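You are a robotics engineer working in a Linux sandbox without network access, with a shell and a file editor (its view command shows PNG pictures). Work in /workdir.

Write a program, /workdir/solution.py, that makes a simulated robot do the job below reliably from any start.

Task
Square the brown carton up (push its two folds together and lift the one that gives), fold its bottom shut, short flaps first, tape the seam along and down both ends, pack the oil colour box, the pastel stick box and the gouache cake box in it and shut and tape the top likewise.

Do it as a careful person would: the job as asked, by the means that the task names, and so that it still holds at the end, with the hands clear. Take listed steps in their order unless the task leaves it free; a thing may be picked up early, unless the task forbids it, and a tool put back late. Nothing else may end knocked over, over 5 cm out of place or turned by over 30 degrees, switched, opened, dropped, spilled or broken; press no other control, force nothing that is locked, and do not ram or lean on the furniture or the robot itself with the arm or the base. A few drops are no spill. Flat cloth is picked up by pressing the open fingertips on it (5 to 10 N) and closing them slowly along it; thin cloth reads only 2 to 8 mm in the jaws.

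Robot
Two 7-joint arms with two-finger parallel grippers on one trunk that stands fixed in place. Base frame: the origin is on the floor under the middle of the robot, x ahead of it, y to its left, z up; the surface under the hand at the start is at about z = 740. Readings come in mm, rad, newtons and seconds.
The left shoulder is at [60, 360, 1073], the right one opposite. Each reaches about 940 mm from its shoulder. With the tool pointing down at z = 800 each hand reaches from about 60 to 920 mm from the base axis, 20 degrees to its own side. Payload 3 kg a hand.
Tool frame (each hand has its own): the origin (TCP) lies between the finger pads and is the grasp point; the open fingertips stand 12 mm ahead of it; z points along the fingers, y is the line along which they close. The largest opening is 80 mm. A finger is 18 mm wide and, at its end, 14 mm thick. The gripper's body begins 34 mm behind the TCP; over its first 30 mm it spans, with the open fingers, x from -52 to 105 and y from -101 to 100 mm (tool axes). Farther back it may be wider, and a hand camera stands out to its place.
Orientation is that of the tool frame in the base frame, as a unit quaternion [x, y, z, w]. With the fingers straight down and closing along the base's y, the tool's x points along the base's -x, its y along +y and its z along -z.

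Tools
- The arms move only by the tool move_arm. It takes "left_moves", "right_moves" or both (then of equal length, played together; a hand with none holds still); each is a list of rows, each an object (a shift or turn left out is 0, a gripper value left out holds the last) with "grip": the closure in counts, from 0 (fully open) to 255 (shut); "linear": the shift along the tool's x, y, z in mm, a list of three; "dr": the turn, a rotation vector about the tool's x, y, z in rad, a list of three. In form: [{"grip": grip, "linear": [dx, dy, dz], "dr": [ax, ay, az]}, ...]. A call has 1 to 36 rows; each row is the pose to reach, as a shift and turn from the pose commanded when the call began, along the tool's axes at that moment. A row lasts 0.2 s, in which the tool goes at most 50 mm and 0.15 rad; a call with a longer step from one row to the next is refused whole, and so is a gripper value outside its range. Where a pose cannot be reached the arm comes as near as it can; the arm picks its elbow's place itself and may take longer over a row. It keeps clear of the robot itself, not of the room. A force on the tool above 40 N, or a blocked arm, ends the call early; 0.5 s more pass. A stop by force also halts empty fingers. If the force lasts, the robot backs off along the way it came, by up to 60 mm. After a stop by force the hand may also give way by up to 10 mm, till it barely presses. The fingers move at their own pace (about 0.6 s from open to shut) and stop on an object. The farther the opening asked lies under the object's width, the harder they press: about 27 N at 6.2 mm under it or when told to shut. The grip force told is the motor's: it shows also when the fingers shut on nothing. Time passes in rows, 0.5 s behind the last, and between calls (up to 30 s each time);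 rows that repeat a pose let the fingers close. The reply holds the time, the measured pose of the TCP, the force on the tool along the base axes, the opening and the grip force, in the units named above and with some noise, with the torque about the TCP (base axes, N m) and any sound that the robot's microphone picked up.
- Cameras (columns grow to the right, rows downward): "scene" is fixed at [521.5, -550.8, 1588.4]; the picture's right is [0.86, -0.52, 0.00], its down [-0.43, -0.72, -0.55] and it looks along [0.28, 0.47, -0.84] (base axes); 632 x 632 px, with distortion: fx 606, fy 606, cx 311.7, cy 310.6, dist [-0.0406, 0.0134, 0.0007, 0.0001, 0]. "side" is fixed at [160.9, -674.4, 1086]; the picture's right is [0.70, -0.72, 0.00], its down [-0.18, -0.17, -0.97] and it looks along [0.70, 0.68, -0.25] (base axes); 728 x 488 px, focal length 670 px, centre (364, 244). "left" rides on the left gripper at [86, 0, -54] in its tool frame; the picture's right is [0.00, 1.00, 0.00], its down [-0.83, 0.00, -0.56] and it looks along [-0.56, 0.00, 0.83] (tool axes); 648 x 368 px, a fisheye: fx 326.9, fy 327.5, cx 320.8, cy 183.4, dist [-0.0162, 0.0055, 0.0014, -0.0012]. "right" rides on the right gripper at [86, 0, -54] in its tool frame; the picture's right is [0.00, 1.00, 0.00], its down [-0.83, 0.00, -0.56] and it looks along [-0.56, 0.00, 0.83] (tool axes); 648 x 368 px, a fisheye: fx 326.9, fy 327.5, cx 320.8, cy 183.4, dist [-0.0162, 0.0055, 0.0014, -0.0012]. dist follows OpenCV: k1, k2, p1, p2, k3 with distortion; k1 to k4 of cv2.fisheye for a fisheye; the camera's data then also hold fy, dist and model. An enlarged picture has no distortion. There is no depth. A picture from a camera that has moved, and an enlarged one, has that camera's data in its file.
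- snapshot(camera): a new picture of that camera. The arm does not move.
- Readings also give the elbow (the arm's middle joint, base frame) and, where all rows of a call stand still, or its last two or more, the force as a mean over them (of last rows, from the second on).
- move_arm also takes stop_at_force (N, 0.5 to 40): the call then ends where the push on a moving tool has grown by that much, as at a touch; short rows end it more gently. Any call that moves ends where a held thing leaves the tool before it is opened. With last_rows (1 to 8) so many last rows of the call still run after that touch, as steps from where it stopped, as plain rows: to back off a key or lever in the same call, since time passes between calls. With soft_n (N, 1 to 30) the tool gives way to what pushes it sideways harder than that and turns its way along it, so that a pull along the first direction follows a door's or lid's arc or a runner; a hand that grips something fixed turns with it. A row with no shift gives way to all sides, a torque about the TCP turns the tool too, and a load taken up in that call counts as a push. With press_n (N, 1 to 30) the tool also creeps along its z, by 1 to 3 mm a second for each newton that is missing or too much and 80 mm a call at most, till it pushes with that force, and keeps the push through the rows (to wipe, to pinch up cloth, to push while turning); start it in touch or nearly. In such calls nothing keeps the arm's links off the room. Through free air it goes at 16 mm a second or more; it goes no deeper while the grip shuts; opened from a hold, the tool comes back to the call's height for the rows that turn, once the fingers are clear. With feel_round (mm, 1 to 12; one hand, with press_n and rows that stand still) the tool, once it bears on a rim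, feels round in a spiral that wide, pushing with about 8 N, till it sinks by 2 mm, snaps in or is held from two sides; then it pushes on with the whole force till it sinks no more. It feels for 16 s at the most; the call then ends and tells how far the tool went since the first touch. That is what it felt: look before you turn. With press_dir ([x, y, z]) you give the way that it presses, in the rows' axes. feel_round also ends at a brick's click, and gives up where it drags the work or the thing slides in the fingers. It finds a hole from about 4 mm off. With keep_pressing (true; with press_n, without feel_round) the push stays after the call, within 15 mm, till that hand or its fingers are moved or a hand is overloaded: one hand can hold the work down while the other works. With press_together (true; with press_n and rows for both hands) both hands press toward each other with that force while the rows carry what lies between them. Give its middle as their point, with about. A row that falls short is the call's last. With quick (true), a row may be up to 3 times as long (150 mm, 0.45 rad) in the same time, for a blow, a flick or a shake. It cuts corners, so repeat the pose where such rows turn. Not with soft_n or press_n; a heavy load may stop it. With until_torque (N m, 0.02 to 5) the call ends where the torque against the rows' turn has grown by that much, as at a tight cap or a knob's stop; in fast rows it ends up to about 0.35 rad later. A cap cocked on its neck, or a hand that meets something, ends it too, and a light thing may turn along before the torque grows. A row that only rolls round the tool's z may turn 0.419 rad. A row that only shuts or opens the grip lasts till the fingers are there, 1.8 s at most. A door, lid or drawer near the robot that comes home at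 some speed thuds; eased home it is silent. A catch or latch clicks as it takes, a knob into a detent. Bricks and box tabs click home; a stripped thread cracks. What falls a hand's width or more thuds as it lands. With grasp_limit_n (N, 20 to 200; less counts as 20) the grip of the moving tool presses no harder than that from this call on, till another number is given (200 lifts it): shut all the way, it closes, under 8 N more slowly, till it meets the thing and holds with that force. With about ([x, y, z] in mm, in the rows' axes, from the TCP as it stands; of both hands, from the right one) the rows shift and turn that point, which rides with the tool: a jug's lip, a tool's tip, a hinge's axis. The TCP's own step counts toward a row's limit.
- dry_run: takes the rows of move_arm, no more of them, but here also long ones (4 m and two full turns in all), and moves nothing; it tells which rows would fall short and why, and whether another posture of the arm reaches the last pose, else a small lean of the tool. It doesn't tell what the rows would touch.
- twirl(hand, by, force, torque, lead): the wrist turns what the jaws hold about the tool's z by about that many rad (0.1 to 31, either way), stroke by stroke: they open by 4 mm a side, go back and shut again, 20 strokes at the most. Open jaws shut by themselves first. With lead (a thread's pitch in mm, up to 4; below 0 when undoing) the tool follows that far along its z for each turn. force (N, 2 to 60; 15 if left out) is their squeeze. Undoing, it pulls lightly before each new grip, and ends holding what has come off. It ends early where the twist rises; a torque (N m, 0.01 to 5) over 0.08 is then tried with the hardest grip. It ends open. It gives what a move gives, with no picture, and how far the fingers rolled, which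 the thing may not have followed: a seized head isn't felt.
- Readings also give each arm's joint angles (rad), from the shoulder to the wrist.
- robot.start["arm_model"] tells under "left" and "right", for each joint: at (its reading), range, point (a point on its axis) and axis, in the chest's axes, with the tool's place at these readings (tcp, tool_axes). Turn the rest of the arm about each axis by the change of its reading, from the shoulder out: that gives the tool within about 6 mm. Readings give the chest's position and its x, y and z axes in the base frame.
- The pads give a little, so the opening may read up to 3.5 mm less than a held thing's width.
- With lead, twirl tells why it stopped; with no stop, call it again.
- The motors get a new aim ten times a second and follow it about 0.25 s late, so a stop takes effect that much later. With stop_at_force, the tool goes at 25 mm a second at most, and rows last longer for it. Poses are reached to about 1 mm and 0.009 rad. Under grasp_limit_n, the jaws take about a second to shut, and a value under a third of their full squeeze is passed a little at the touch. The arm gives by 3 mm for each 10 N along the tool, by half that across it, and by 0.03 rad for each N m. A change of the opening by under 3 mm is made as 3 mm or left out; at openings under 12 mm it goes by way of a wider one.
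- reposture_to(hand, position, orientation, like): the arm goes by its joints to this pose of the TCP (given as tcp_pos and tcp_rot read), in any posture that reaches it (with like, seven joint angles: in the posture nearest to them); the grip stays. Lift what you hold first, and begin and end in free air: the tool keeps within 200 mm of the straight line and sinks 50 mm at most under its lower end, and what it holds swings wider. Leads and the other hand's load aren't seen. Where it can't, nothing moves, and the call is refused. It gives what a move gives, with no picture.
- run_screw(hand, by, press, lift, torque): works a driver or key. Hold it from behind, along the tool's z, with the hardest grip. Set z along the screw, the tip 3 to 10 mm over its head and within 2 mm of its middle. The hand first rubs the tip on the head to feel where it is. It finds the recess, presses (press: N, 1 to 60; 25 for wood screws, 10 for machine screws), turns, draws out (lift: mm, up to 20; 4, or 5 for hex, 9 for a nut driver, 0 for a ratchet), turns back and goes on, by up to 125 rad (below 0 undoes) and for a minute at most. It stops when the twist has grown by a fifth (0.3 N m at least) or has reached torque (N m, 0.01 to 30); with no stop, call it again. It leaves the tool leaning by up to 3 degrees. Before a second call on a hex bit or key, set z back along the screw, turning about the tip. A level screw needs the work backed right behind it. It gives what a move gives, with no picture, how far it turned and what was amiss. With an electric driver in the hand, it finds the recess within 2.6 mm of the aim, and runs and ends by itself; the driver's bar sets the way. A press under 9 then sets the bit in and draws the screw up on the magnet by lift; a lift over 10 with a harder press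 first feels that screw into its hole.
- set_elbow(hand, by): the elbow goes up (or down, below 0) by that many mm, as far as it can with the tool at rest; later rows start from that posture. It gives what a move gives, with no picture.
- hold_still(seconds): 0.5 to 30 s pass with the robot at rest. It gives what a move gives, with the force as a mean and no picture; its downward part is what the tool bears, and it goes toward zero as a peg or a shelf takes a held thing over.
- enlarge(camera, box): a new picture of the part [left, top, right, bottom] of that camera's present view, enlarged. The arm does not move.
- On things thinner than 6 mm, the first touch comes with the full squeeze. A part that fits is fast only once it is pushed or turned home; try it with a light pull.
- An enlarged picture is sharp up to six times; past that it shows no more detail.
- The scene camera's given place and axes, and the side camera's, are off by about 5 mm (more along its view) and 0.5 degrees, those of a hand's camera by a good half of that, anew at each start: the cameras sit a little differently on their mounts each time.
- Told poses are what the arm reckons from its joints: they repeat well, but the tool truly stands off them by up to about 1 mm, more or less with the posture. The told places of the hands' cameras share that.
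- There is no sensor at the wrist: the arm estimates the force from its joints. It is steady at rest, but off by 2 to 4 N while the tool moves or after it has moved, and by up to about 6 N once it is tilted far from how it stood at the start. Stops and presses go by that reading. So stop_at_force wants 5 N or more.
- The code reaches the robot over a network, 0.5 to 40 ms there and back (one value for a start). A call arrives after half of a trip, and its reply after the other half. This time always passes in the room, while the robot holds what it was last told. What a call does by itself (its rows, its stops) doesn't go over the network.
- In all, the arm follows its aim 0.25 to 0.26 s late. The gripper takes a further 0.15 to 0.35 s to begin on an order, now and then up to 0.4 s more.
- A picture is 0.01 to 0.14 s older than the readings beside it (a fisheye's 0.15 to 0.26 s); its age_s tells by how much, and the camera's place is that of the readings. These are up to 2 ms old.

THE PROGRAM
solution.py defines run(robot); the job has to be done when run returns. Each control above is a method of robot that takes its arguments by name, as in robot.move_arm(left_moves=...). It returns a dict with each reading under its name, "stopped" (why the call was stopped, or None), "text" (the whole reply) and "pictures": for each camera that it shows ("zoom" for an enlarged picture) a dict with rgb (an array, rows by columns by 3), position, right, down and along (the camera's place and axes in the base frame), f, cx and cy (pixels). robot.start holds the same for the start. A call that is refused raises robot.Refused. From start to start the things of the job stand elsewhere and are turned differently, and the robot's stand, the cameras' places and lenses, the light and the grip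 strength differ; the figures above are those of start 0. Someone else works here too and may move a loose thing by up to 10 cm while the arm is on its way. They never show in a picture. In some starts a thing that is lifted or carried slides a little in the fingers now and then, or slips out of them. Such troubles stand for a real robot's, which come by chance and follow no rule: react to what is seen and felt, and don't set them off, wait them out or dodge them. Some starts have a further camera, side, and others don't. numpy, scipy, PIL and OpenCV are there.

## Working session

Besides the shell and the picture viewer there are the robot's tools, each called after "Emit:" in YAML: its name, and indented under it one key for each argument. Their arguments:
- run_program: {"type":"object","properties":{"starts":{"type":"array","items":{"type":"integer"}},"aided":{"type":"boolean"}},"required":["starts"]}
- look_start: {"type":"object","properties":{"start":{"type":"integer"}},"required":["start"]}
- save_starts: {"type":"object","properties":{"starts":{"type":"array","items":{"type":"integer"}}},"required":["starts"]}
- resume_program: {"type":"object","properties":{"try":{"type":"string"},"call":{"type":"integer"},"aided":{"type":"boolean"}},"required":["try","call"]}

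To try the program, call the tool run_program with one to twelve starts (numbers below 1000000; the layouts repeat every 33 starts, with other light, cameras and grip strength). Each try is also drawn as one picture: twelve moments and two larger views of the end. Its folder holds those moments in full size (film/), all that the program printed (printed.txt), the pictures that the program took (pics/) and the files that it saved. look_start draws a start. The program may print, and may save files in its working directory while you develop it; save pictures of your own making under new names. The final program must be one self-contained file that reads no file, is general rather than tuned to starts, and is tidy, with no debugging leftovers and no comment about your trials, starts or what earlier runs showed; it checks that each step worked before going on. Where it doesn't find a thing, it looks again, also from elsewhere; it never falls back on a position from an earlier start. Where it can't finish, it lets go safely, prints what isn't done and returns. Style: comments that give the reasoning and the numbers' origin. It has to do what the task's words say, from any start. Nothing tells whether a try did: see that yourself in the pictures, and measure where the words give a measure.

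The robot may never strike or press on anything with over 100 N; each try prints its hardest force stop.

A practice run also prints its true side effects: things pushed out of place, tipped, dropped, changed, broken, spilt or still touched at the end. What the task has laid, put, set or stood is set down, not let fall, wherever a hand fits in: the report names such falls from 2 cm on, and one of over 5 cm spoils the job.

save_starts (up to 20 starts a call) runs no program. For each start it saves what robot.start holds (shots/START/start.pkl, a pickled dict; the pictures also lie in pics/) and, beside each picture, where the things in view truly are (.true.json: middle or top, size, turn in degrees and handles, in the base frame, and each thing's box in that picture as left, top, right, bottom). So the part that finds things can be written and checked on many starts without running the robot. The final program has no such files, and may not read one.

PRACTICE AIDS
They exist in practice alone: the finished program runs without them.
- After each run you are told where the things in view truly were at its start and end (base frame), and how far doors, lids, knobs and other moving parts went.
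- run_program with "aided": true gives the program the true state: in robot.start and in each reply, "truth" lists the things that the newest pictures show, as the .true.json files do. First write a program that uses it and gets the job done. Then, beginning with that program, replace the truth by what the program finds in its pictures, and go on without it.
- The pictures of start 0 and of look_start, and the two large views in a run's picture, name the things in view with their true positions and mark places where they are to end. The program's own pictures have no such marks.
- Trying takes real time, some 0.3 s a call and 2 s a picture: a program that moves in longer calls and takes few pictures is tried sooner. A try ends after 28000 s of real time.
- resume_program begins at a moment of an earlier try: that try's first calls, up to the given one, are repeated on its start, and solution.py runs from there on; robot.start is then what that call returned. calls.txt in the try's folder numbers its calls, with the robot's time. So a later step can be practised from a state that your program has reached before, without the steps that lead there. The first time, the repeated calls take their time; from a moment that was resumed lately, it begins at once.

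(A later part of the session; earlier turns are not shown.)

```bash
cd /workdir && sed -n 380,741p src/c_steps.py; cat src/d_run.py
```

```text
        # A second stroke, on its face, bends it further. Deeper, the camera's stalk would meet the long flap.
        def on_face(angle, above=0.0):
            cos, sin = cos_sin(min(angle, 90))
            inward = 54 * sin - CARD / 2 * cos - 14        # the shut fingers are 28 thick; their inner edge leads
            below = 27 * cos_sin(max(angle - 90, 0))[1]    # and past 90 their outer one, 27 from the hinge
            return carton.pose(vec(-side * (END - inward), side * 33, -SHORT_DROP)
                               + (54 * cos + CARD / 2 * sin - below + TIP + above) * UP, rotation)

        begin = carton.flaps[index]
        self.make_way(hand)
        arms.travel(hand, on_face(begin, 60)[0], carton.yaw - 90 * side, opening=2)
        arms.trim(hand)
        arms.go(hand, on_face(begin, 10))
        arms.go(hand, *(on_face(a) for a in (*np.linspace(begin, 90, 5), 128)), step=8)
        arms.go(hand, on_face(90), on_face(70, 3), on_face(55, 10), on_face(55, 90), step=25)
        flaps = carton.flaps.copy()
        flaps[index] = 60
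        self.look(flaps)

    def centre(self):
        """Takes the long flaps between both open hands, which sets them upright, and slides the carton to its spot."""
        arms, carton = self.arms, self.carton
        spot = Place(self.spot.origin + carton.origin[2] * UP, self.spot.yaw)

        def pusher(hand, place, out, height=60.0):
            rotation = pointing_down(-90 * OUTWARD[hand], -25)
            corner = vec(0, OUTWARD[hand] * (SIDE + CARD / 2 + out), height)
            return place.pose(corner - TIP * rotation[:, 2] + FINGER * rotation[:, 0], rotation)

        clear = 22 - 65 * np.sin(np.radians(min(carton.flaps[2:].min(), 0)))
        arms.travel_together({hand: (pusher(hand, carton, clear, 130)[0], carton.yaw - 90 * OUTWARD[hand], -25)
                              for hand in HANDS}, opening=80)
        arms.trim(*HANDS)
        arms.both(pusher, (carton, clear))
        # The flaps come to bear on the short flaps' edges: about 2 degrees in if those stand, 6 if they are creased.
        squeeze = -11.0 if carton.flaps[:2].min() > 45 else -8.0
        arms.both(pusher, (carton, 0), (carton, squeeze), step=6)
        arms.both(pusher, (spot, squeeze), step=12, turn=2)
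        arms.both(pusher, (spot, 15), step=8)
        arms.both(pusher, (spot, 40, 130))
        self.carton = Standing(spot.origin, spot.yaw, carton.skew, carton.flaps)
        self.look([*carton.flaps[:2], 0, 0])

    def fold_long_flaps(self):
        """Folds the long flaps flat, one after the other. They come back to about 50, and keep the short ones down.

        They jam on the short flaps' edges unless those lie flat, so the left hand holds both of those down at first.
        Their creases take 0.45 N m, so they too are led by their edges, under about 12 N.
        """
        arms, carton = self.arms, self.carton
        near, far, right, left = carton.flaps

        def on_edge(hand, angle, press):
            side, (cos, sin), reach = OUTWARD[hand], cos_sin(angle), FLAP + 1 - press
            rotation = pointing_down(-90 * side, -42)
            # The right hand works toward the far end, past the left one. The edge rolls over the fingertips by 9.
            point = vec(35 - 35 * side, side * (SIDE - reach * sin + CARD / 2 * cos), reach * cos + CARD / 2 * sin)
            return carton.pose(point - rotation @ vec(np.interp(angle, (40, 90), (2, -7)), 0, TIP), rotation)

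        def lead(hand, begin, end):
            angles = np.linspace(begin, end, int(abs(end - begin) / 8) + 2)
            arms.go(hand, *(on_edge(hand, a, np.interp(a, (24, 60), (4.5, 0))) for a in angles), step=7)

        def take_up(hand, begin, end):
            arms.travel(hand, on_edge(hand, begin, -60)[0], carton.yaw - 90 * OUTWARD[hand], -42, opening=2)
            arms.trim(hand)
            arms.go(hand, on_edge(hand, begin, -10))
            lead(hand, begin, max(begin, end))

        def let_go(hand):
            arms.go(hand, *(on_edge(hand, a, 0) for a in (78, 68, 58)), on_edge(hand, 45, -4), on_edge(hand, 35, -15), step=10)
            arms.shift(hand, -100 * arms.aim[hand][1][:, 2])

        self.make_way('left')
        if right < 30:
            between = FLAP * (cos_sin(near)[1] - cos_sin(far)[1]) / 2
            arms.travel('left', carton.at(between, 33, 120), carton.yaw - 90, opening=80)
            arms.trim('left')
            arms.go('left', (carton.at(between, 33, 62), None))
            arms.go('left', (carton.at(between, 33, 35), None), (carton.at(0, 33, 9), None), step=12)
        take_up('right', right, 40)
        if right < 30:
            arms.go('left', (carton.at(0, 36, 60), None), (carton.at(0, 40, 110), None), (carton.at(0, 120, 150), None))
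        lead('right', max(right, 40), 88)
        take_up('left', left, 60)           # meanwhile the right hand's pressure keeps the carton from sliding
        let_go('right')
        lead('left', max(left, 60), 88)
        let_go('left')
        self.look([88, 88, 50, 50])

    def hold_seam(self):
        """Presses both long flaps flat at the near end, a fingertip on each, with the hand leaning out of the gun's way."""
        arms, carton = self.arms, self.carton
        rotation = pointing_down(0, -30)

        def at_height(z):
            return carton.pose(vec(-92, 0, z) - rotation @ vec(FINGER, 0, TIP), rotation)

        cos, sin = cos_sin(carton.flaps[2:].min())
        arms.travel('left', at_height(FLAP * cos + 50)[0], carton.yaw, -30, opening=max(2 * (SIDE - FLAP * sin) + 24, 46))
        arms.trim('left')
        arms.go('left', at_height(FLAP * cos + 10))
        arms.go('left', at_height(min(FLAP * cos + 5, 20)), step=8)
        arms.go('left', at_height(-5), step=5, opening=46)      # about 18 N
        self.look([90, 90, 90, 90], ['right'])

    # ------------------------------------------------------------ taping

    def gun_raised(self, share):
        """The right hand's pose as it rolls the gun up from its side, about its nose, which stays on the bench.

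        Lifted flat, the gun would twist in the fingers under its own weight. The handle rises by 26 degrees, to keep
        the hand's body off the bench, and swings toward the carton, to keep the wrist within reach.
        """
        home, foot = self.gun_home, GUN_ROLLER + (TABLE - GUN_LEVEL) * UP
        turn = rot('z', home.yaw - 40 * share) @ rot('y', 26 * share) @ rot('x', 72 * share)
        return home.at(*foot) + 9 * np.hypot(*turn[2, :2]) * UP + turn @ (GUN_GRIP - foot), turn @ DOWN

    def grasp_gun(self):
        """Takes the gun by its handle, and draws it back to its own place if it has left that."""
        arms = self.arms
        for _ in range(6):
            arms.travel('right', self.gun.at(*GUN_GRIP) + 190 * UP, self.gun.yaw, opening=60)
            expected, self.gun = self.gun, self.eyes.gun(self.gun)
            if not self.gun.is_near(expected, 25, 15):
                continue
            self.gun_home = self.gun_home or self.gun
            grasp = self.gun.at(*GUN_GRIP)
            arms.travel('right', grasp + 45 * UP, self.gun.yaw)
            arms.trim('right')
            if not arms.go('right', (grasp, pointing_down(self.gun.yaw)), step=10, until_force=20):
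                arms.grip('right', 0)       # the roller is 200 from the fingers: they need all their force
                if 18 < arms.opening('right') < 26:
                    arms.holding['right'] = 'gun'
                    if self.gun is not self.gun_home:
                        arms.go('right', *arms.swing('right', self.gun_raised(0)[0] + 2 * UP, self.gun_home.yaw), step=20, turn=5)
                    return
                arms.grip('right', 60)
            arms.go('right', (grasp + 110 * UP, None))
        raise Trouble('the tape gun could not be picked up')

    def release_gun(self):
        arms = self.arms
        arms.go('right', (self.gun_home.at(*GUN_GRIP), None), step=3, until_force=8)
        arms.holding['right'] = None
        arms.grip('right', 60)
        arms.shift('right', 150 * UP)
        self.gun, self.gun_home = self.gun_home, None

    def return_gun(self):
        """Carries the gun low round the carton, sets its nose down and rolls it onto its side, as it lay."""
        arms, upright = self.arms, self.gun_raised(1)
        position, rotation = arms.aim['right']
        arms.go('right', (vec(position[0], min(position[1], self.carton.origin[1] - 190), position[2]), None),
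                (upright[0] + 50 * UP, upright[1]), step=35, turn=7)
        arms.go('right', *map(self.gun_raised, np.linspace(1, 0.05, 10)), step=20)
        self.release_gun()

    def tape(self):
        """Draws the gun up the far wall, along the seam and down the near wall, and tips it onto its blade.

        The tape takes hold from about 3 N on. The roller is given 10, of which a weak grip passes on only half on
        the walls, where the gun then gives in the fingers. It is lifted round the two edges, on which it would jam;
        the tape spans those few millimetres by itself.
        """
        arms, was_shut = self.arms, self.carton.flaps.min() > 80
        self.hold_seam()
        carton = self.carton
        wall, top, tail = END + CARD / 2, CARD / 2, 60.0
        lever = GUN_ROLLER - GUN_GRIP

        def gun_at(x, z, pitch, y=-3.0):
            turn = rot('y', pitch) @ rot('x', 90)
            return carton.pose(vec(x, y, z) - turn @ lever, turn @ DOWN)

        def give(pitch, load):
            """The arm gives 0.3 mm/N, and through the gun's long lever 1.16 mm/N more across that lever."""
            across = vec(*cos_sin(pitch + 9.8)[::-1])
            return 0.3 * load + 1.16 * across * (across @ load)

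        def rolling(x, z, normal, pitch, push=10.0, drag=3.0):
            """The roller pressed on the point (x, z), whose normal stands `normal` degrees up from +x."""
            cos, sin = cos_sin(normal)
            load = push * vec(cos, sin) + drag * vec(sin, -cos)
            return gun_at(*(vec(x, z) + ROLLER_RADIUS * vec(cos, sin) - give(pitch, load)), pitch)

        def bear_on(x, z, normal, pitch, least):
            """Presses until the push is felt to be right, in case the gun sits in the fingers otherwise than thought."""
            nonlocal lever
            cos, sin = cos_sin(normal)
            for _ in range(5 if sin > 0.5 else 2):
                arms.go('right', rolling(x, z, normal, pitch, drag=0), step=5)
                push = (arms.force('right') - unloaded) @ carton.turn @ vec(cos, 0, sin)
                if least < push < 14:
                    return
                deeper = np.clip(0.8 * (10 - push) * give(pitch, vec(cos, sin)) @ vec(cos, sin), -6, 5)
                lever = lever + deeper * vec(cos, 0, sin) @ rot('y', pitch) @ rot('x', 90)

        def pin(x, y, z, lean):
            rotation = pointing_down(-90, -lean)
            return carton.pose(vec(x, y, z) - rotation @ vec(FINGER, 0, TIP), rotation)

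        self.grasp_gun()
        arms.go('right', *map(self.gun_raised, np.linspace(0.1, 1, 10)), step=20)
        low = TABLE + 45 - carton.origin[2]
        arms.go('right', (arms.aim['right'][0] + 30 * UP, None), gun_at(110, low, 45, -230),
                gun_at(138, 3 - tail, 85, -120), gun_at(140, 3 - tail, 85), step=35, turn=7)
        unloaded, arms.heard = arms.force('right'), ''
        bear_on(wall, 3 - tail, 0, 85, 3)
        arms.go('right', rolling(wall, -5, 0, 85), gun_at(wall + 5, 4, 85), gun_at(wall + 9, 17, 85),
                gun_at(wall - 8, 19, 85), step=6)
        bear_on(wall - 8, top, 90, 85, 7)
        arms.heard = ''
        arms.go('right', rolling(-20, top, 90, 85), step=8)
        if 'rip' not in arms.heard and not was_shut:
            raise Trouble('no tape came off the roll')
        # The tape holds the flaps now. The left hand clears the seam and pins the carton down beside it.
        arms.shift('left', vec(-10, 0, 30))
        arms.go('left', carton.pose(vec(-110, 130, 90), rot('x', -25) @ pointing_down(-45)), pin(0, 110, 60, 45),
                pin(0, 56, 12, 45), opening=2)
        arms.go('left', pin(0, 56, -3, 45), step=6)
        # Laid flatter, the gun reaches down the near wall with its handle clear of the carton.
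        arms.go('right', *(rolling(-20 - 8 * i, top, 90, 85 - 5 * i) for i in range(1, 11)), step=25)
        # From the middle, with both fingertips and about 18 N, the left hand can hold the carton against the roller.
        arms.go('left', pin(0, 56, 20, 45), pin(45, 0, 15, 8), opening=80)
        arms.go('left', pin(45, 0, -7, 8), step=6)
        arms.go('right', rolling(-wall, top, 90, 35), gun_at(-wall - 28, 10, 35), gun_at(-wall - 24, -9, 35), step=6)
        bear_on(-wall, -9, 180, 35, 3)
        arms.go('right', rolling(-wall, -tail, 180, 35, 12), step=6)
        arms.heard = ''
        for pitch in (44, 48, 52, 56, 60):
            arms.go('right', rolling(-wall, -tail, 180, pitch, 8, 0), step=8, turn=2.3)
            if 'snap' in arms.heard:
                break
        arms.go('right', gun_at(-150, -tail, 42), step=15)
        arms.go('left', pin(45, 0, 30, 8), pin(0, 200, 120, 8))
        # Not over the floor, where a slip would lose the gun: up, and along the carton's right side.
        arms.go('right', gun_at(-150, 25, 60), gun_at(-110, 25, 60, -130), gun_at(20, low + 30, 45, -200), step=30)
        self.passes += 1
        self.return_gun()

    def shut_and_tape(self):
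        """Does what the upper end needs next, as it is seen, until it is taped."""
        for _ in range(12):
            if self.gun_home:                 # it has slipped
                self.grasp_gun()
                self.release_gun()
            near, far, right, left = self.carton.flaps
            if min(right, left) > 80:         # nothing but tape keeps them so flat
                self.arms.park('left')
                if self.eyes.taped(self.carton):
                    break
                if self.passes > 2:
                    print('The tape does not show all along the seam and down both ends.')
                    break
            if min(right, left) > 35:
                self.tape()
                self.look()
            elif right > 30:
                self.fold_long_flaps()
            elif min(near, far) < 50:
                self.crease_short_flap('right' if far < 50 else 'left')
            else:
                self.centre()
                self.fold_long_flaps()
        else:
            raise Trouble('the flaps do not stay shut')
        self.passes = 0
        self.arms.park(*HANDS)

    # ------------------------------------------------------------ turning over and packing

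    def turn_over(self):
        """Squeezes the long walls between both open hands and rolls the carton end over end."""
        arms, carton = self.arms, self.carton
        if carton.origin[2] == RIM_UPRIGHT:
            return
        before = 849.0
        after = RIM_INVERTED + CARD / 2 + TABLE - before

        def palm(hand, place, height, roll, slope, out):
            side = OUTWARD[hand]
            # Camera below at first, above in the end; the wrist slopes up either way, to keep the arm off the bench.
            rotation = rot('y', roll) @ pointing_down(-90 * side, -90) @ rot('y', slope if roll < 90 else -slope)
            point = vec(0, side * (SIDE + CARD / 2 + out + FINGER * cos_sin(slope)[1]), height - place.origin[2])
            return place.pose(point - TIP * rotation[:, 2], rotation)

        arms.travel_together({hand: (carton.at(0, OUTWARD[hand] * 190, 60), carton.yaw - 90 * OUTWARD[hand], -45)
                              for hand in HANDS}, opening=80)
        arms.both(palm, (carton, before + 40, 0, 20, 60), (carton, before, 0, 10, 15))
        arms.trim(*HANDS)
        squeeze = -4.0                 # about 10 N from each side, ten times the carton's weight
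        arms.both(palm, (carton, before, 0, 10, squeeze), step=4)
        # Its corners swing 156 from the fingers' line.
        arms.both(palm, (carton, 915, 0, 0, squeeze), step=15, turn=4)
        arms.both(palm, (carton, 915, 90, 0, squeeze), (carton, 915, 180, 0, squeeze), turn=6)
        arms.both(palm, (self.spot, 860, 180, 10, squeeze), step=15, turn=3)
        arms.both(palm, (self.spot, after + 10, 180, 10, squeeze), step=15)
        arms.both(palm, (self.spot, after - 3, 180, 10, squeeze), step=4)
        arms.both(palm, (self.spot, after, 180, 10, 25), step=8)
        arms.both(palm, (self.spot, 960, 180, 10, 90), (self.spot, 1020, 91, 0, 110), (self.spot, 1020, 0, 50, 110))
        self.carton = Standing(self.spot.origin + RIM_UPRIGHT * UP, self.spot.yaw)
        self.look()

    def spread_long_flaps(self):
        """Bends both long flaps out to 52 at once, so that they stay out at over 20 and let a hand in."""
        arms, carton = self.arms, self.carton

        def spreader(hand, y, z):
            rotation = pointing_down(-90 * OUTWARD[hand], -10)
            return carton.pose(vec(0, OUTWARD[hand] * y, z) - TIP * rotation[:, 2] - FINGER * rotation[:, 0], rotation)

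        arms.travel_together({hand: (spreader(hand, 64, 110)[0], carton.yaw - 90 * OUTWARD[hand], -10)
                              for hand in HANDS}, opening=80)
        arms.both(spreader, (64, 55), step=20)
        arms.both(spreader, (75, 55), (100, 48), (122, 33), step=8)
        arms.both(spreader, (100, 48), (75, 60), (75, 110), (150, 170))
        self.look([0, 0, -23, -23])

    def put_in(self, name, floor):
        """Carries a box low to beside the carton, then up, over the flap and down onto the pile."""
        arms, carton, height = self.arms, self.carton, BOXES[name][2]
        arms.park(*HANDS)
        arms.travel('left', vec(650, 250, 1000), -110, PACK_LEAN)
        held = self.pick(name, PACK_LEAN, (PACK_OFFSET,))
        if held is None:
            return False
        yaw, level = carton.yaw - 90, vec(1, 1, 0)
        middle, beside = carton.at(0, PACK_OFFSET) * level, carton.at(0, 215) * level
        # The hand cannot go below 779 without touching the walls: the lowest box is let go 8 mm short.
        position = middle + max(779, floor + height + held[2]) * UP
        try:
            arms.travel('left', beside + arms.aim['left'][0][2] * UP, yaw, PACK_LEAN)
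            arms.go('left', (beside + 950 * UP, None), (middle + 950 * UP, None), step=35)
            arms.trim('left')
            arms.go('left', (position + 15 * UP, pointing_down(yaw, PACK_LEAN)), step=15)
            self.release(name, position)
        except Slipped:
            self.boxes[name] = Place(arms.aim['left'][0] * level + (TABLE + height) * UP, yaw)
        arms.go('left', (arms.aim['left'][0] * level + 980 * UP, None), step=25)
        box = self.eyes.packed(name, carton, floor)
        if box and np.abs(carton.local(box.origin)[:2]).max() < 70:
            return True
        self.boxes[name] = self.eyes.box(name, self.boxes[name])
        return False

    def pack(self):
        """Piles the boxes across the carton's middle: there the hand fits in, and the short flaps swing past them."""
        for _ in range(16):
            if not self.boxes:
                return self.centre()
            name = next(iter(self.boxes))
            floor = TABLE + CARD + sum(size[2] for other, size in BOXES.items() if other not in self.boxes)
            if self.carton.flaps[2:].max() > -17:
                self.spread_long_flaps()
            elif not self.is_shelved(name):
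                self.clear_bench()
            else:
                if self.put_in(name, floor):
                    del self.boxes[name]
                self.look()
        raise Trouble('the boxes could not be packed')


def run(robot):
    job = Job(robot)
    steps = [('finding the things', job.survey), ('making room', job.clear_bench), ('squaring the carton up', job.erect),
             ('shutting and taping its bottom', job.shut_and_tape), ('turning it over', job.turn_over),
             ('packing the boxes', job.pack), ('shutting and taping its top', job.shut_and_tape)]
    for index, (name, step) in enumerate(steps):
        for attempt in range(6):
            try:
                if attempt and job.carton:
                    job.look()
                step()
                break
            except (Trouble, robot.Refused) as trouble:
                print(f'While {name}: {trouble}')
                job.back_off()
        else:
            print('Not done: ' + ', '.join(name for name, _ in steps[index:]) + '.')
            return
    print('The carton is packed, shut and taped.')
```

```bash
cd /workdir && cat src/b_eyes.py src/y_run.py src/z_dev.py; cat dev/m dev/lg dev/callat
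```

```text
class Eyes:
    """Takes the hands' cameras to where they see well, and finds things in their pictures."""
    BENCH = (vec(720, -50), (300, 720))       # middle and reach of all that the arms can get at

    def __init__(self, robot, arms):
        self.robot, self.arms = robot, arms
        self.cameras = {hand: Camera() for hand in HANDS}

    def shoot(self, *hands):
        self.arms.rest()                      # a picture is up to 0.26 s old, and the arm lags by as much
        return [View(self.robot.snapshot(camera=hand)['pictures'][hand], self.arms.opening(hand), self.cameras[hand])
                for hand in hands]

    def overview(self, hands=HANDS, shift=0.0):
        """Three views of the bench for each hand, from above the tallest thing on it and turned three ways."""
        arms, views = self.arms, []
        arms.move({hand: [(arms.aim[hand][0] * vec(1, 1, 0) + 1120 * UP, None)] for hand in hands})
        for x, y, z, yaw in ((520, 170, 1100, 55), (470, 320, 1180, 0), (640, 170, 1080, -90)):
            arms.travel_together({hand: (vec(x + shift, -90 + OUTWARD[hand] * y, z + abs(shift)), OUTWARD[hand] * yaw, 0)
                                  for hand in hands}, opening=80)
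            views += self.shoot(*hands)
        arms.park(*hands)
        return views

    def survey(self):
        """The bench's front edge and left end, the flat carton, the gun and the boxes."""
        for shift in (0, 40, -40):
            views = self.overview(shift=shift)
            for camera in self.cameras.values():
                camera.cast = learn_cast([view for view in views if view.camera is camera])
            flat, gun = find_flat(views), find_gun(views, *self.BENCH)
            boxes = {name: find_box(views, name, *self.BENCH) for name in BOXES}
            if flat is not None and gun and all(boxes.values()):
                calibrate(views, flat, gun, boxes)
                return *find_rims(views), self.middle_of(flat), gun, boxes
        raise Trouble('not all things were found on the bench')

    def search(self, what, hand, find):
        """Looks from where the hand is, then from 120 higher, then all over the bench."""
        found = find(self.shoot(hand), False)
        if found is None:
            self.arms.shift(hand, vec(-40, 0, 120), opening=80)
            found = find(self.shoot(hand), False)
        for shift in (0, 40):
            if found is None:
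                found = find(self.overview([hand], shift), True)
        if found is None:
            raise Trouble(f'the {what} is not to be seen')
        return found

    def box(self, name, guess, hand='left'):
        return self.search(name, hand, lambda views, anywhere: find_box(
            views, name, *(self.BENCH if anywhere else (guess.origin, (220, 220)))))

    def gun(self, guess):
        return self.search('tape gun', 'right', lambda views, anywhere: find_gun(
            views, *(self.BENCH if anywhere else (guess.origin, (320, 320)))))

    @staticmethod
    def middle_of(flat):
        return Place(as_place(flat, TABLE).at(0, -WIDTH / 2), flat[2])

    def flat(self, guess):
        self.arms.travel('right', guess.origin + vec(-130, 0, 340), 0, opening=80)
        return self.middle_of(self.search('flat carton', 'right', lambda views, _: find_flat(views)))

    def hover(self, place, height, hands=HANDS, shift=0.0):
        """From the two sides, and with the cameras outward, each hand sees the whole carton and not the other hand."""
        self.arms.travel_together({hand: (place.at(shift - 50, OUTWARD[hand] * 140) * vec(1, 1, 0) + height * UP,
                                          place.yaw - 90 * OUTWARD[hand], 0) for hand in hands}, opening=80)
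        return self.shoot(*hands)

    def lying(self, guess):
        """The sleeve's lower wall, and the angle to which it is open."""
        views = self.hover(Place(guess.at(0, 30), guess.yaw), 1120)
        values = find_sleeve(views, np.r_[as_values(guess), 70])
        return as_place(values, TABLE), values[3]

    def standing(self, guess, hands=HANDS):
        for higher, shift in ((0, 0), (40, 20), (60, -30)):
            views = self.hover(guess, guess.origin[2] + 255 + higher, hands, shift)
            carton, score = find_standing(views, guess)
            if score > 0.45 and np.linalg.norm(carton.origin - guess.origin) < 60:
                return carton
            if score > 0.45:
                guess = carton
        raise Trouble('the carton does not stand as it should')

    def taped(self, carton):
        """Whether tape lies all along the seam and 45 down both ends, seen by the right hand from each end."""
        seam = [(x, CARD / 2) for x in range(-100, 101, 20)]
        along, tails = np.zeros(len(seam), bool), []
        for end, x, yaw in ((-1, -140, 0), (1, 125, 180)):
            self.arms.travel('right', carton.at(x, 0, 110), carton.yaw + yaw, opening=80)
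            view, = self.shoot('right')
            along |= shows_tape(view, carton, seam)
            tails += [*shows_tape(view, carton, [(end * (END + CARD / 2), -z) for z in (15, 30, 45)])]
        return along.all() and all(tails)

    def packed(self, name, carton, floor):
        """Where the box lies in the carton, seen by the left hand as it comes up out of it; None if it is not there."""
        return find_box(self.shoot('left'), name, carton.origin, (160, 160), floor)

STOP = None
def staged(name):
    f0 = getattr(Job, name)
    def f(self, *a):
        try: out = f0(self, *a)
        except Stop: raise
        except Exception:
            if name in TOP: note(''.join(traceback.format_exc().splitlines(True)[-7:]))
            raise
        self.done = getattr(self, 'done', []) + [name]
        keep(self, name)
        if name == STOP: raise Stop
        return out
    setattr(Job, name, f)
class Stop(BaseException): pass
TOP = ('survey', 'clear_bench', 'erect', 'shut_and_tape', 'turn_over', 'pack')
for _n in TOP + ('square_up', 'crease_short_flap', 'centre', 'fold_long_flaps', 'hold_seam', 'tape', 'spread_long_flaps', 'put_in', 'back_off'): staged(_n)
_run, _init = run, Job.__init__
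def run(robot):
    def init(self, robot):
        _init(self, robot); restore(self); todo = list(TOP[:5]) + ['pack', 'shut_and_tape']; skip = []
        for n in getattr(self, 'done', []):
            if n == todo[0]: skip.append(todo.pop(0))
        for n in set(skip):
            def once(n=n):
                if n in skip: return skip.remove(n)
                return getattr(Job, n)(self)
            self.__dict__[n] = once
        if skip and getattr(self, 'done')[-1] in ('tape', 'back_off', 'put_in', 'hold_seam') and self.carton: self.look()
    Job.__init__ = init
    with suppress(Stop): _run(robot)


# ================= dev only
import json, os, pickle, sys, traceback
np.set_printoptions(precision=1, suppress=True, linewidth=200)
def things(r):
    t = r.get('truth') or []
    return {x['name']: x for x in (t if isinstance(t, list) else t['things'])}
def brief(T):
    c = T.get('brown carton', {}); g = lambda n: T.get('brown carton ' + n, {}).get('now', np.nan)
    return (f"C{np.array(c.get('centre', [0]), int)} y{c.get('yaw')} t{c.get('tilt')} phi{g('right wall'):.0f} b " + ' '.join(f"{g(w + ' bottom flap'):.0f}" for w in ('right', 'left', 'back', 'front'))
            + ' t ' + ' '.join(f"{g(w + ' top flap'):.0f}" for w in ('right', 'left', 'back', 'front')))
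_call0 = Arms._call
def _call(self, method, **a):
    _call0(self, method, **a)
    f = sys._getframe(1)
    while f.f_back and not isinstance(f.f_locals.get('self'), (Job, Eyes)): f = f.f_back
    hs = [h for h in HANDS if h + '_moves' in a or a.get('hand') == h] or HANDS
    extra = [l[:140] for l in self.last['text'].split('\n') if not l.startswith(('t:', 'left_', 'left j', 'right_', 'right j', 'chest', 'stops so'))]
    qs = lambda h: min(min(q - lo, hi - q) for q, lo, hi in zip(np.degrees(self.last[h + '_joint angles']), (-166, -101, -166, 4, -166, -35, -211), (166, 101, 166, 176, 166, 181, 121)))
    with open('log.txt', 'a') as o:
        print(f"{self.last['t']:.1f} {f.f_code.co_name}:{f.f_lineno}", *[f"{h[0].upper()}{self.pose(h)[0]}F{self.force(h)}o{self.opening(h):.1f}g{self.last[h + "_grasp_force"]:.0f}m{qs(h):.0f}" for h in hs], brief(things(self.last)) if 'truth' in self.last else '', *extra, *[np.degrees(self.last[h + '_joint angles']).astype(int) for h in hs if qs(h) < 15], file=o)
Arms._call = _call
def keep(job, stage):
    st = {k: v for k, v in job.__dict__.items() if k not in ('arms', 'eyes') and not callable(v)}
    st = dict(stage=stage, t=job.arms.last['t'], job=plain(st), aim=dict(job.arms.aim), holding=dict(job.arms.holding), eyes={h: dict(c.__dict__) for h, c in job.eyes.cameras.items()},
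              pos=[job.arms.pose(h)[0] for h in HANDS])
    with open('states.pkl' if 'mock' in os.getcwd() else '/workdir/tmp/states.pkl', 'ab') as o: o.write(pickle.dumps(st))
    note(f"== {stage} at t={st['t']:.1f}")
def plain(x):
    if isinstance(x, Place): return ('@', type(x).__name__, dict(x.__dict__))
    if isinstance(x, dict): return {k: plain(v) for k, v in x.items()}
    return x
def unplain(x):
    if isinstance(x, tuple) and len(x) == 3 and isinstance(x[0], str) and x[0] == '@': return globals()[x[1]](**x[2])
    if isinstance(x, dict): return {k: unplain(v) for k, v in x.items()}
    return x
def restore(job):
    if job.arms.last['t'] < 1: return None
    best = None
    with open('/workdir/tmp/states.pkl', 'rb') as f:
        while True:
            try: st = pickle.load(f)
            except EOFError: break
            d = abs(st['t'] - job.arms.last['t']) * .3 + sum(np.linalg.norm(p - job.arms.pose(h)[0]) for p, h in zip(st['pos'], HANDS))
            if best is None or d <= best[0] + .05: best = (d, st)
    st = best[1]; print('restored', st['stage'], 'mismatch', round(best[0], 1))
    job.__dict__.update(unplain(st['job'])); job.arms.aim = st['aim']; job.arms.holding = st['holding']; job.eyes.cameras.update({h: Camera(**d) for h, d in st['eyes'].items()})
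    return st['stage']
#EDGES=[550,450,450,450,500,450,550,450,500,550,500,500,450,500,550,450,500,500,450,550,450,500,500,500,550,500,550,450,500,450,550,500,450]
def note(*a):
    with open('log.txt', 'a') as o: print('  #', *a, file=o)

class Spy:
    """logs pictures and compares what Eyes find with the truth (if aided)"""
    def __init__(self, robot, arms): self.r = robot; self.arms = arms; self.pics = []; self.T = {}; self.n = 0
    def __getattr__(self, k): return getattr(self.r, k)
    def snapshot(self, camera):
        r = self.r.snapshot(camera=camera); self.T.update(things(r)); self.pics.append({**r['pictures'][camera], 'hand': camera, 'opening': self.arms.opening(camera)}); return r
def true_standing(T):
    P = lambda n: vec(*T['brown carton' + n]['centre'])
    f, k = P(''), P(' back wall'); c = (f + k) / 2; es = (f - k) * np.sign((f - k)[1])
    yaw = wrap(T['brown carton']['yaw'], 0, 180); end = 'bottom' if c[2] > 830 else 'top'
    out = Standing(vec(c[0], c[1], 0), yaw, wrap(bearing(es) - 90 - yaw), np.full(4, np.nan))
    for w in ('right', 'left', 'back', 'front'):
        t = T.get(f'brown carton {w} {end} flap')
        if t: p = out.local(vec(*t['pivot'])); out.flaps[int(p[0] > 0) if w in ('right', 'left') else 2 + int(p[1] > 0)] = t['now']
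    return out
def sv(c): return np.r_[c.origin[:2], c.yaw, c.skew, c.flaps]
def spied(kind):
    f0 = getattr(Eyes, kind)
    def f(self, *a):
        if not isinstance(self.robot, Spy): self.robot = Spy(self.robot, self.arms)
        s = self.robot; s.pics, s.T = [], {}; out = 'failed'
        try:
            out = f0(self, *a); return out
        finally:
            s.n += 1; os.makedirs('obs', exist_ok=True); T = s.T
            g = next((x for x in a if isinstance(x, Place)), None)
            pickle.dump(dict(kind=kind, pics=s.pics, truth=T, guess=plain(g), args=[plain(x) for x in a], cams={h: dict(c.__dict__) for h, c in self.cameras.items()}), open(f'obs/{s.n:03d}_{kind}.pkl', 'wb'))
            tv = lambda n: vec(*T[n]['centre'][:2], T[n]['yaw']); val = out; err = ''
            try:
                if kind == 'survey': val = (out[:2], [c.mount for c in self.cameras.values()]); err = [as_values(out[2]) - as_values(self.middle_of(tv('brown carton') + (0, 0, 90)))] + [wrap(as_values(b) - tv(n), 0, 180) for n, b in out[4].items()]
                elif kind in ('box', 'packed'): val = (a[0][:3], as_values(out)); err = wrap(val[1] - tv(a[0]), 0, 180)
                elif kind == 'gun': val = as_values(out); err = val - tv('red tape gun')
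                elif kind == 'flat': val = as_values(out); err = val - as_values(self.middle_of(tv('brown carton') + (0, 0, 90)))
                elif kind == 'lying': val = np.r_[as_values(out[0]), out[1]]; err = val[:3] - tv('brown carton') - (0, 0, 90)
                elif kind == 'standing': val = sv(out); err = val - sv(true_standing(T))
            except Exception: pass
            note(f'{s.n} {kind}[{len(s.pics)}]', val, 'ERR', err)
    setattr(Eyes, kind, f)
for _k in ('survey', 'box', 'gun', 'flat', 'lying', 'standing', 'taped', 'packed'): spied(_k)
#!/bin/bash
# m [stop stage] [experiment file] : aided build
cd /workdir/src; cat a_base.py b_sight.py b_eyes.py c_steps.py d_run.py z_dev.py y_run.py ${2:+../$2} | sed "s/^STOP = None/STOP = '${1:-}'/" > ../solution.py; python3 -m py_compile ../solution.py
#!/bin/bash
# lg run[:start] [grep pattern] [tail n] [width]
cd /workdir; r=${1%%:*}; s=; [[ $1 == *:* ]] && s=start${1##*:}; d=$(ls -d runs/${r}_${s}* | tail -1); grep -E "${2:-.}" $d/log.txt | tail -${3:-30} | sed 's/  */ /g; s/\[ /[/g; s/ \]/]/g' | cut -c1-${4:-260}
#!/bin/bash
# callat run[:start] stage : last call of a stage
cd /workdir; r=${1%%:*}; s=; [[ $1 == *:* ]] && s=start${1##*:}; d=$(ls -d runs/${r}_${s}* | tail -1); t=$(grep "== $2 at" $d/log.txt | sed 's/.*t=//'); echo $d t=$t; grep -B1 -A1 -F " $t" $d/calls.txt | cut -c1-100
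```

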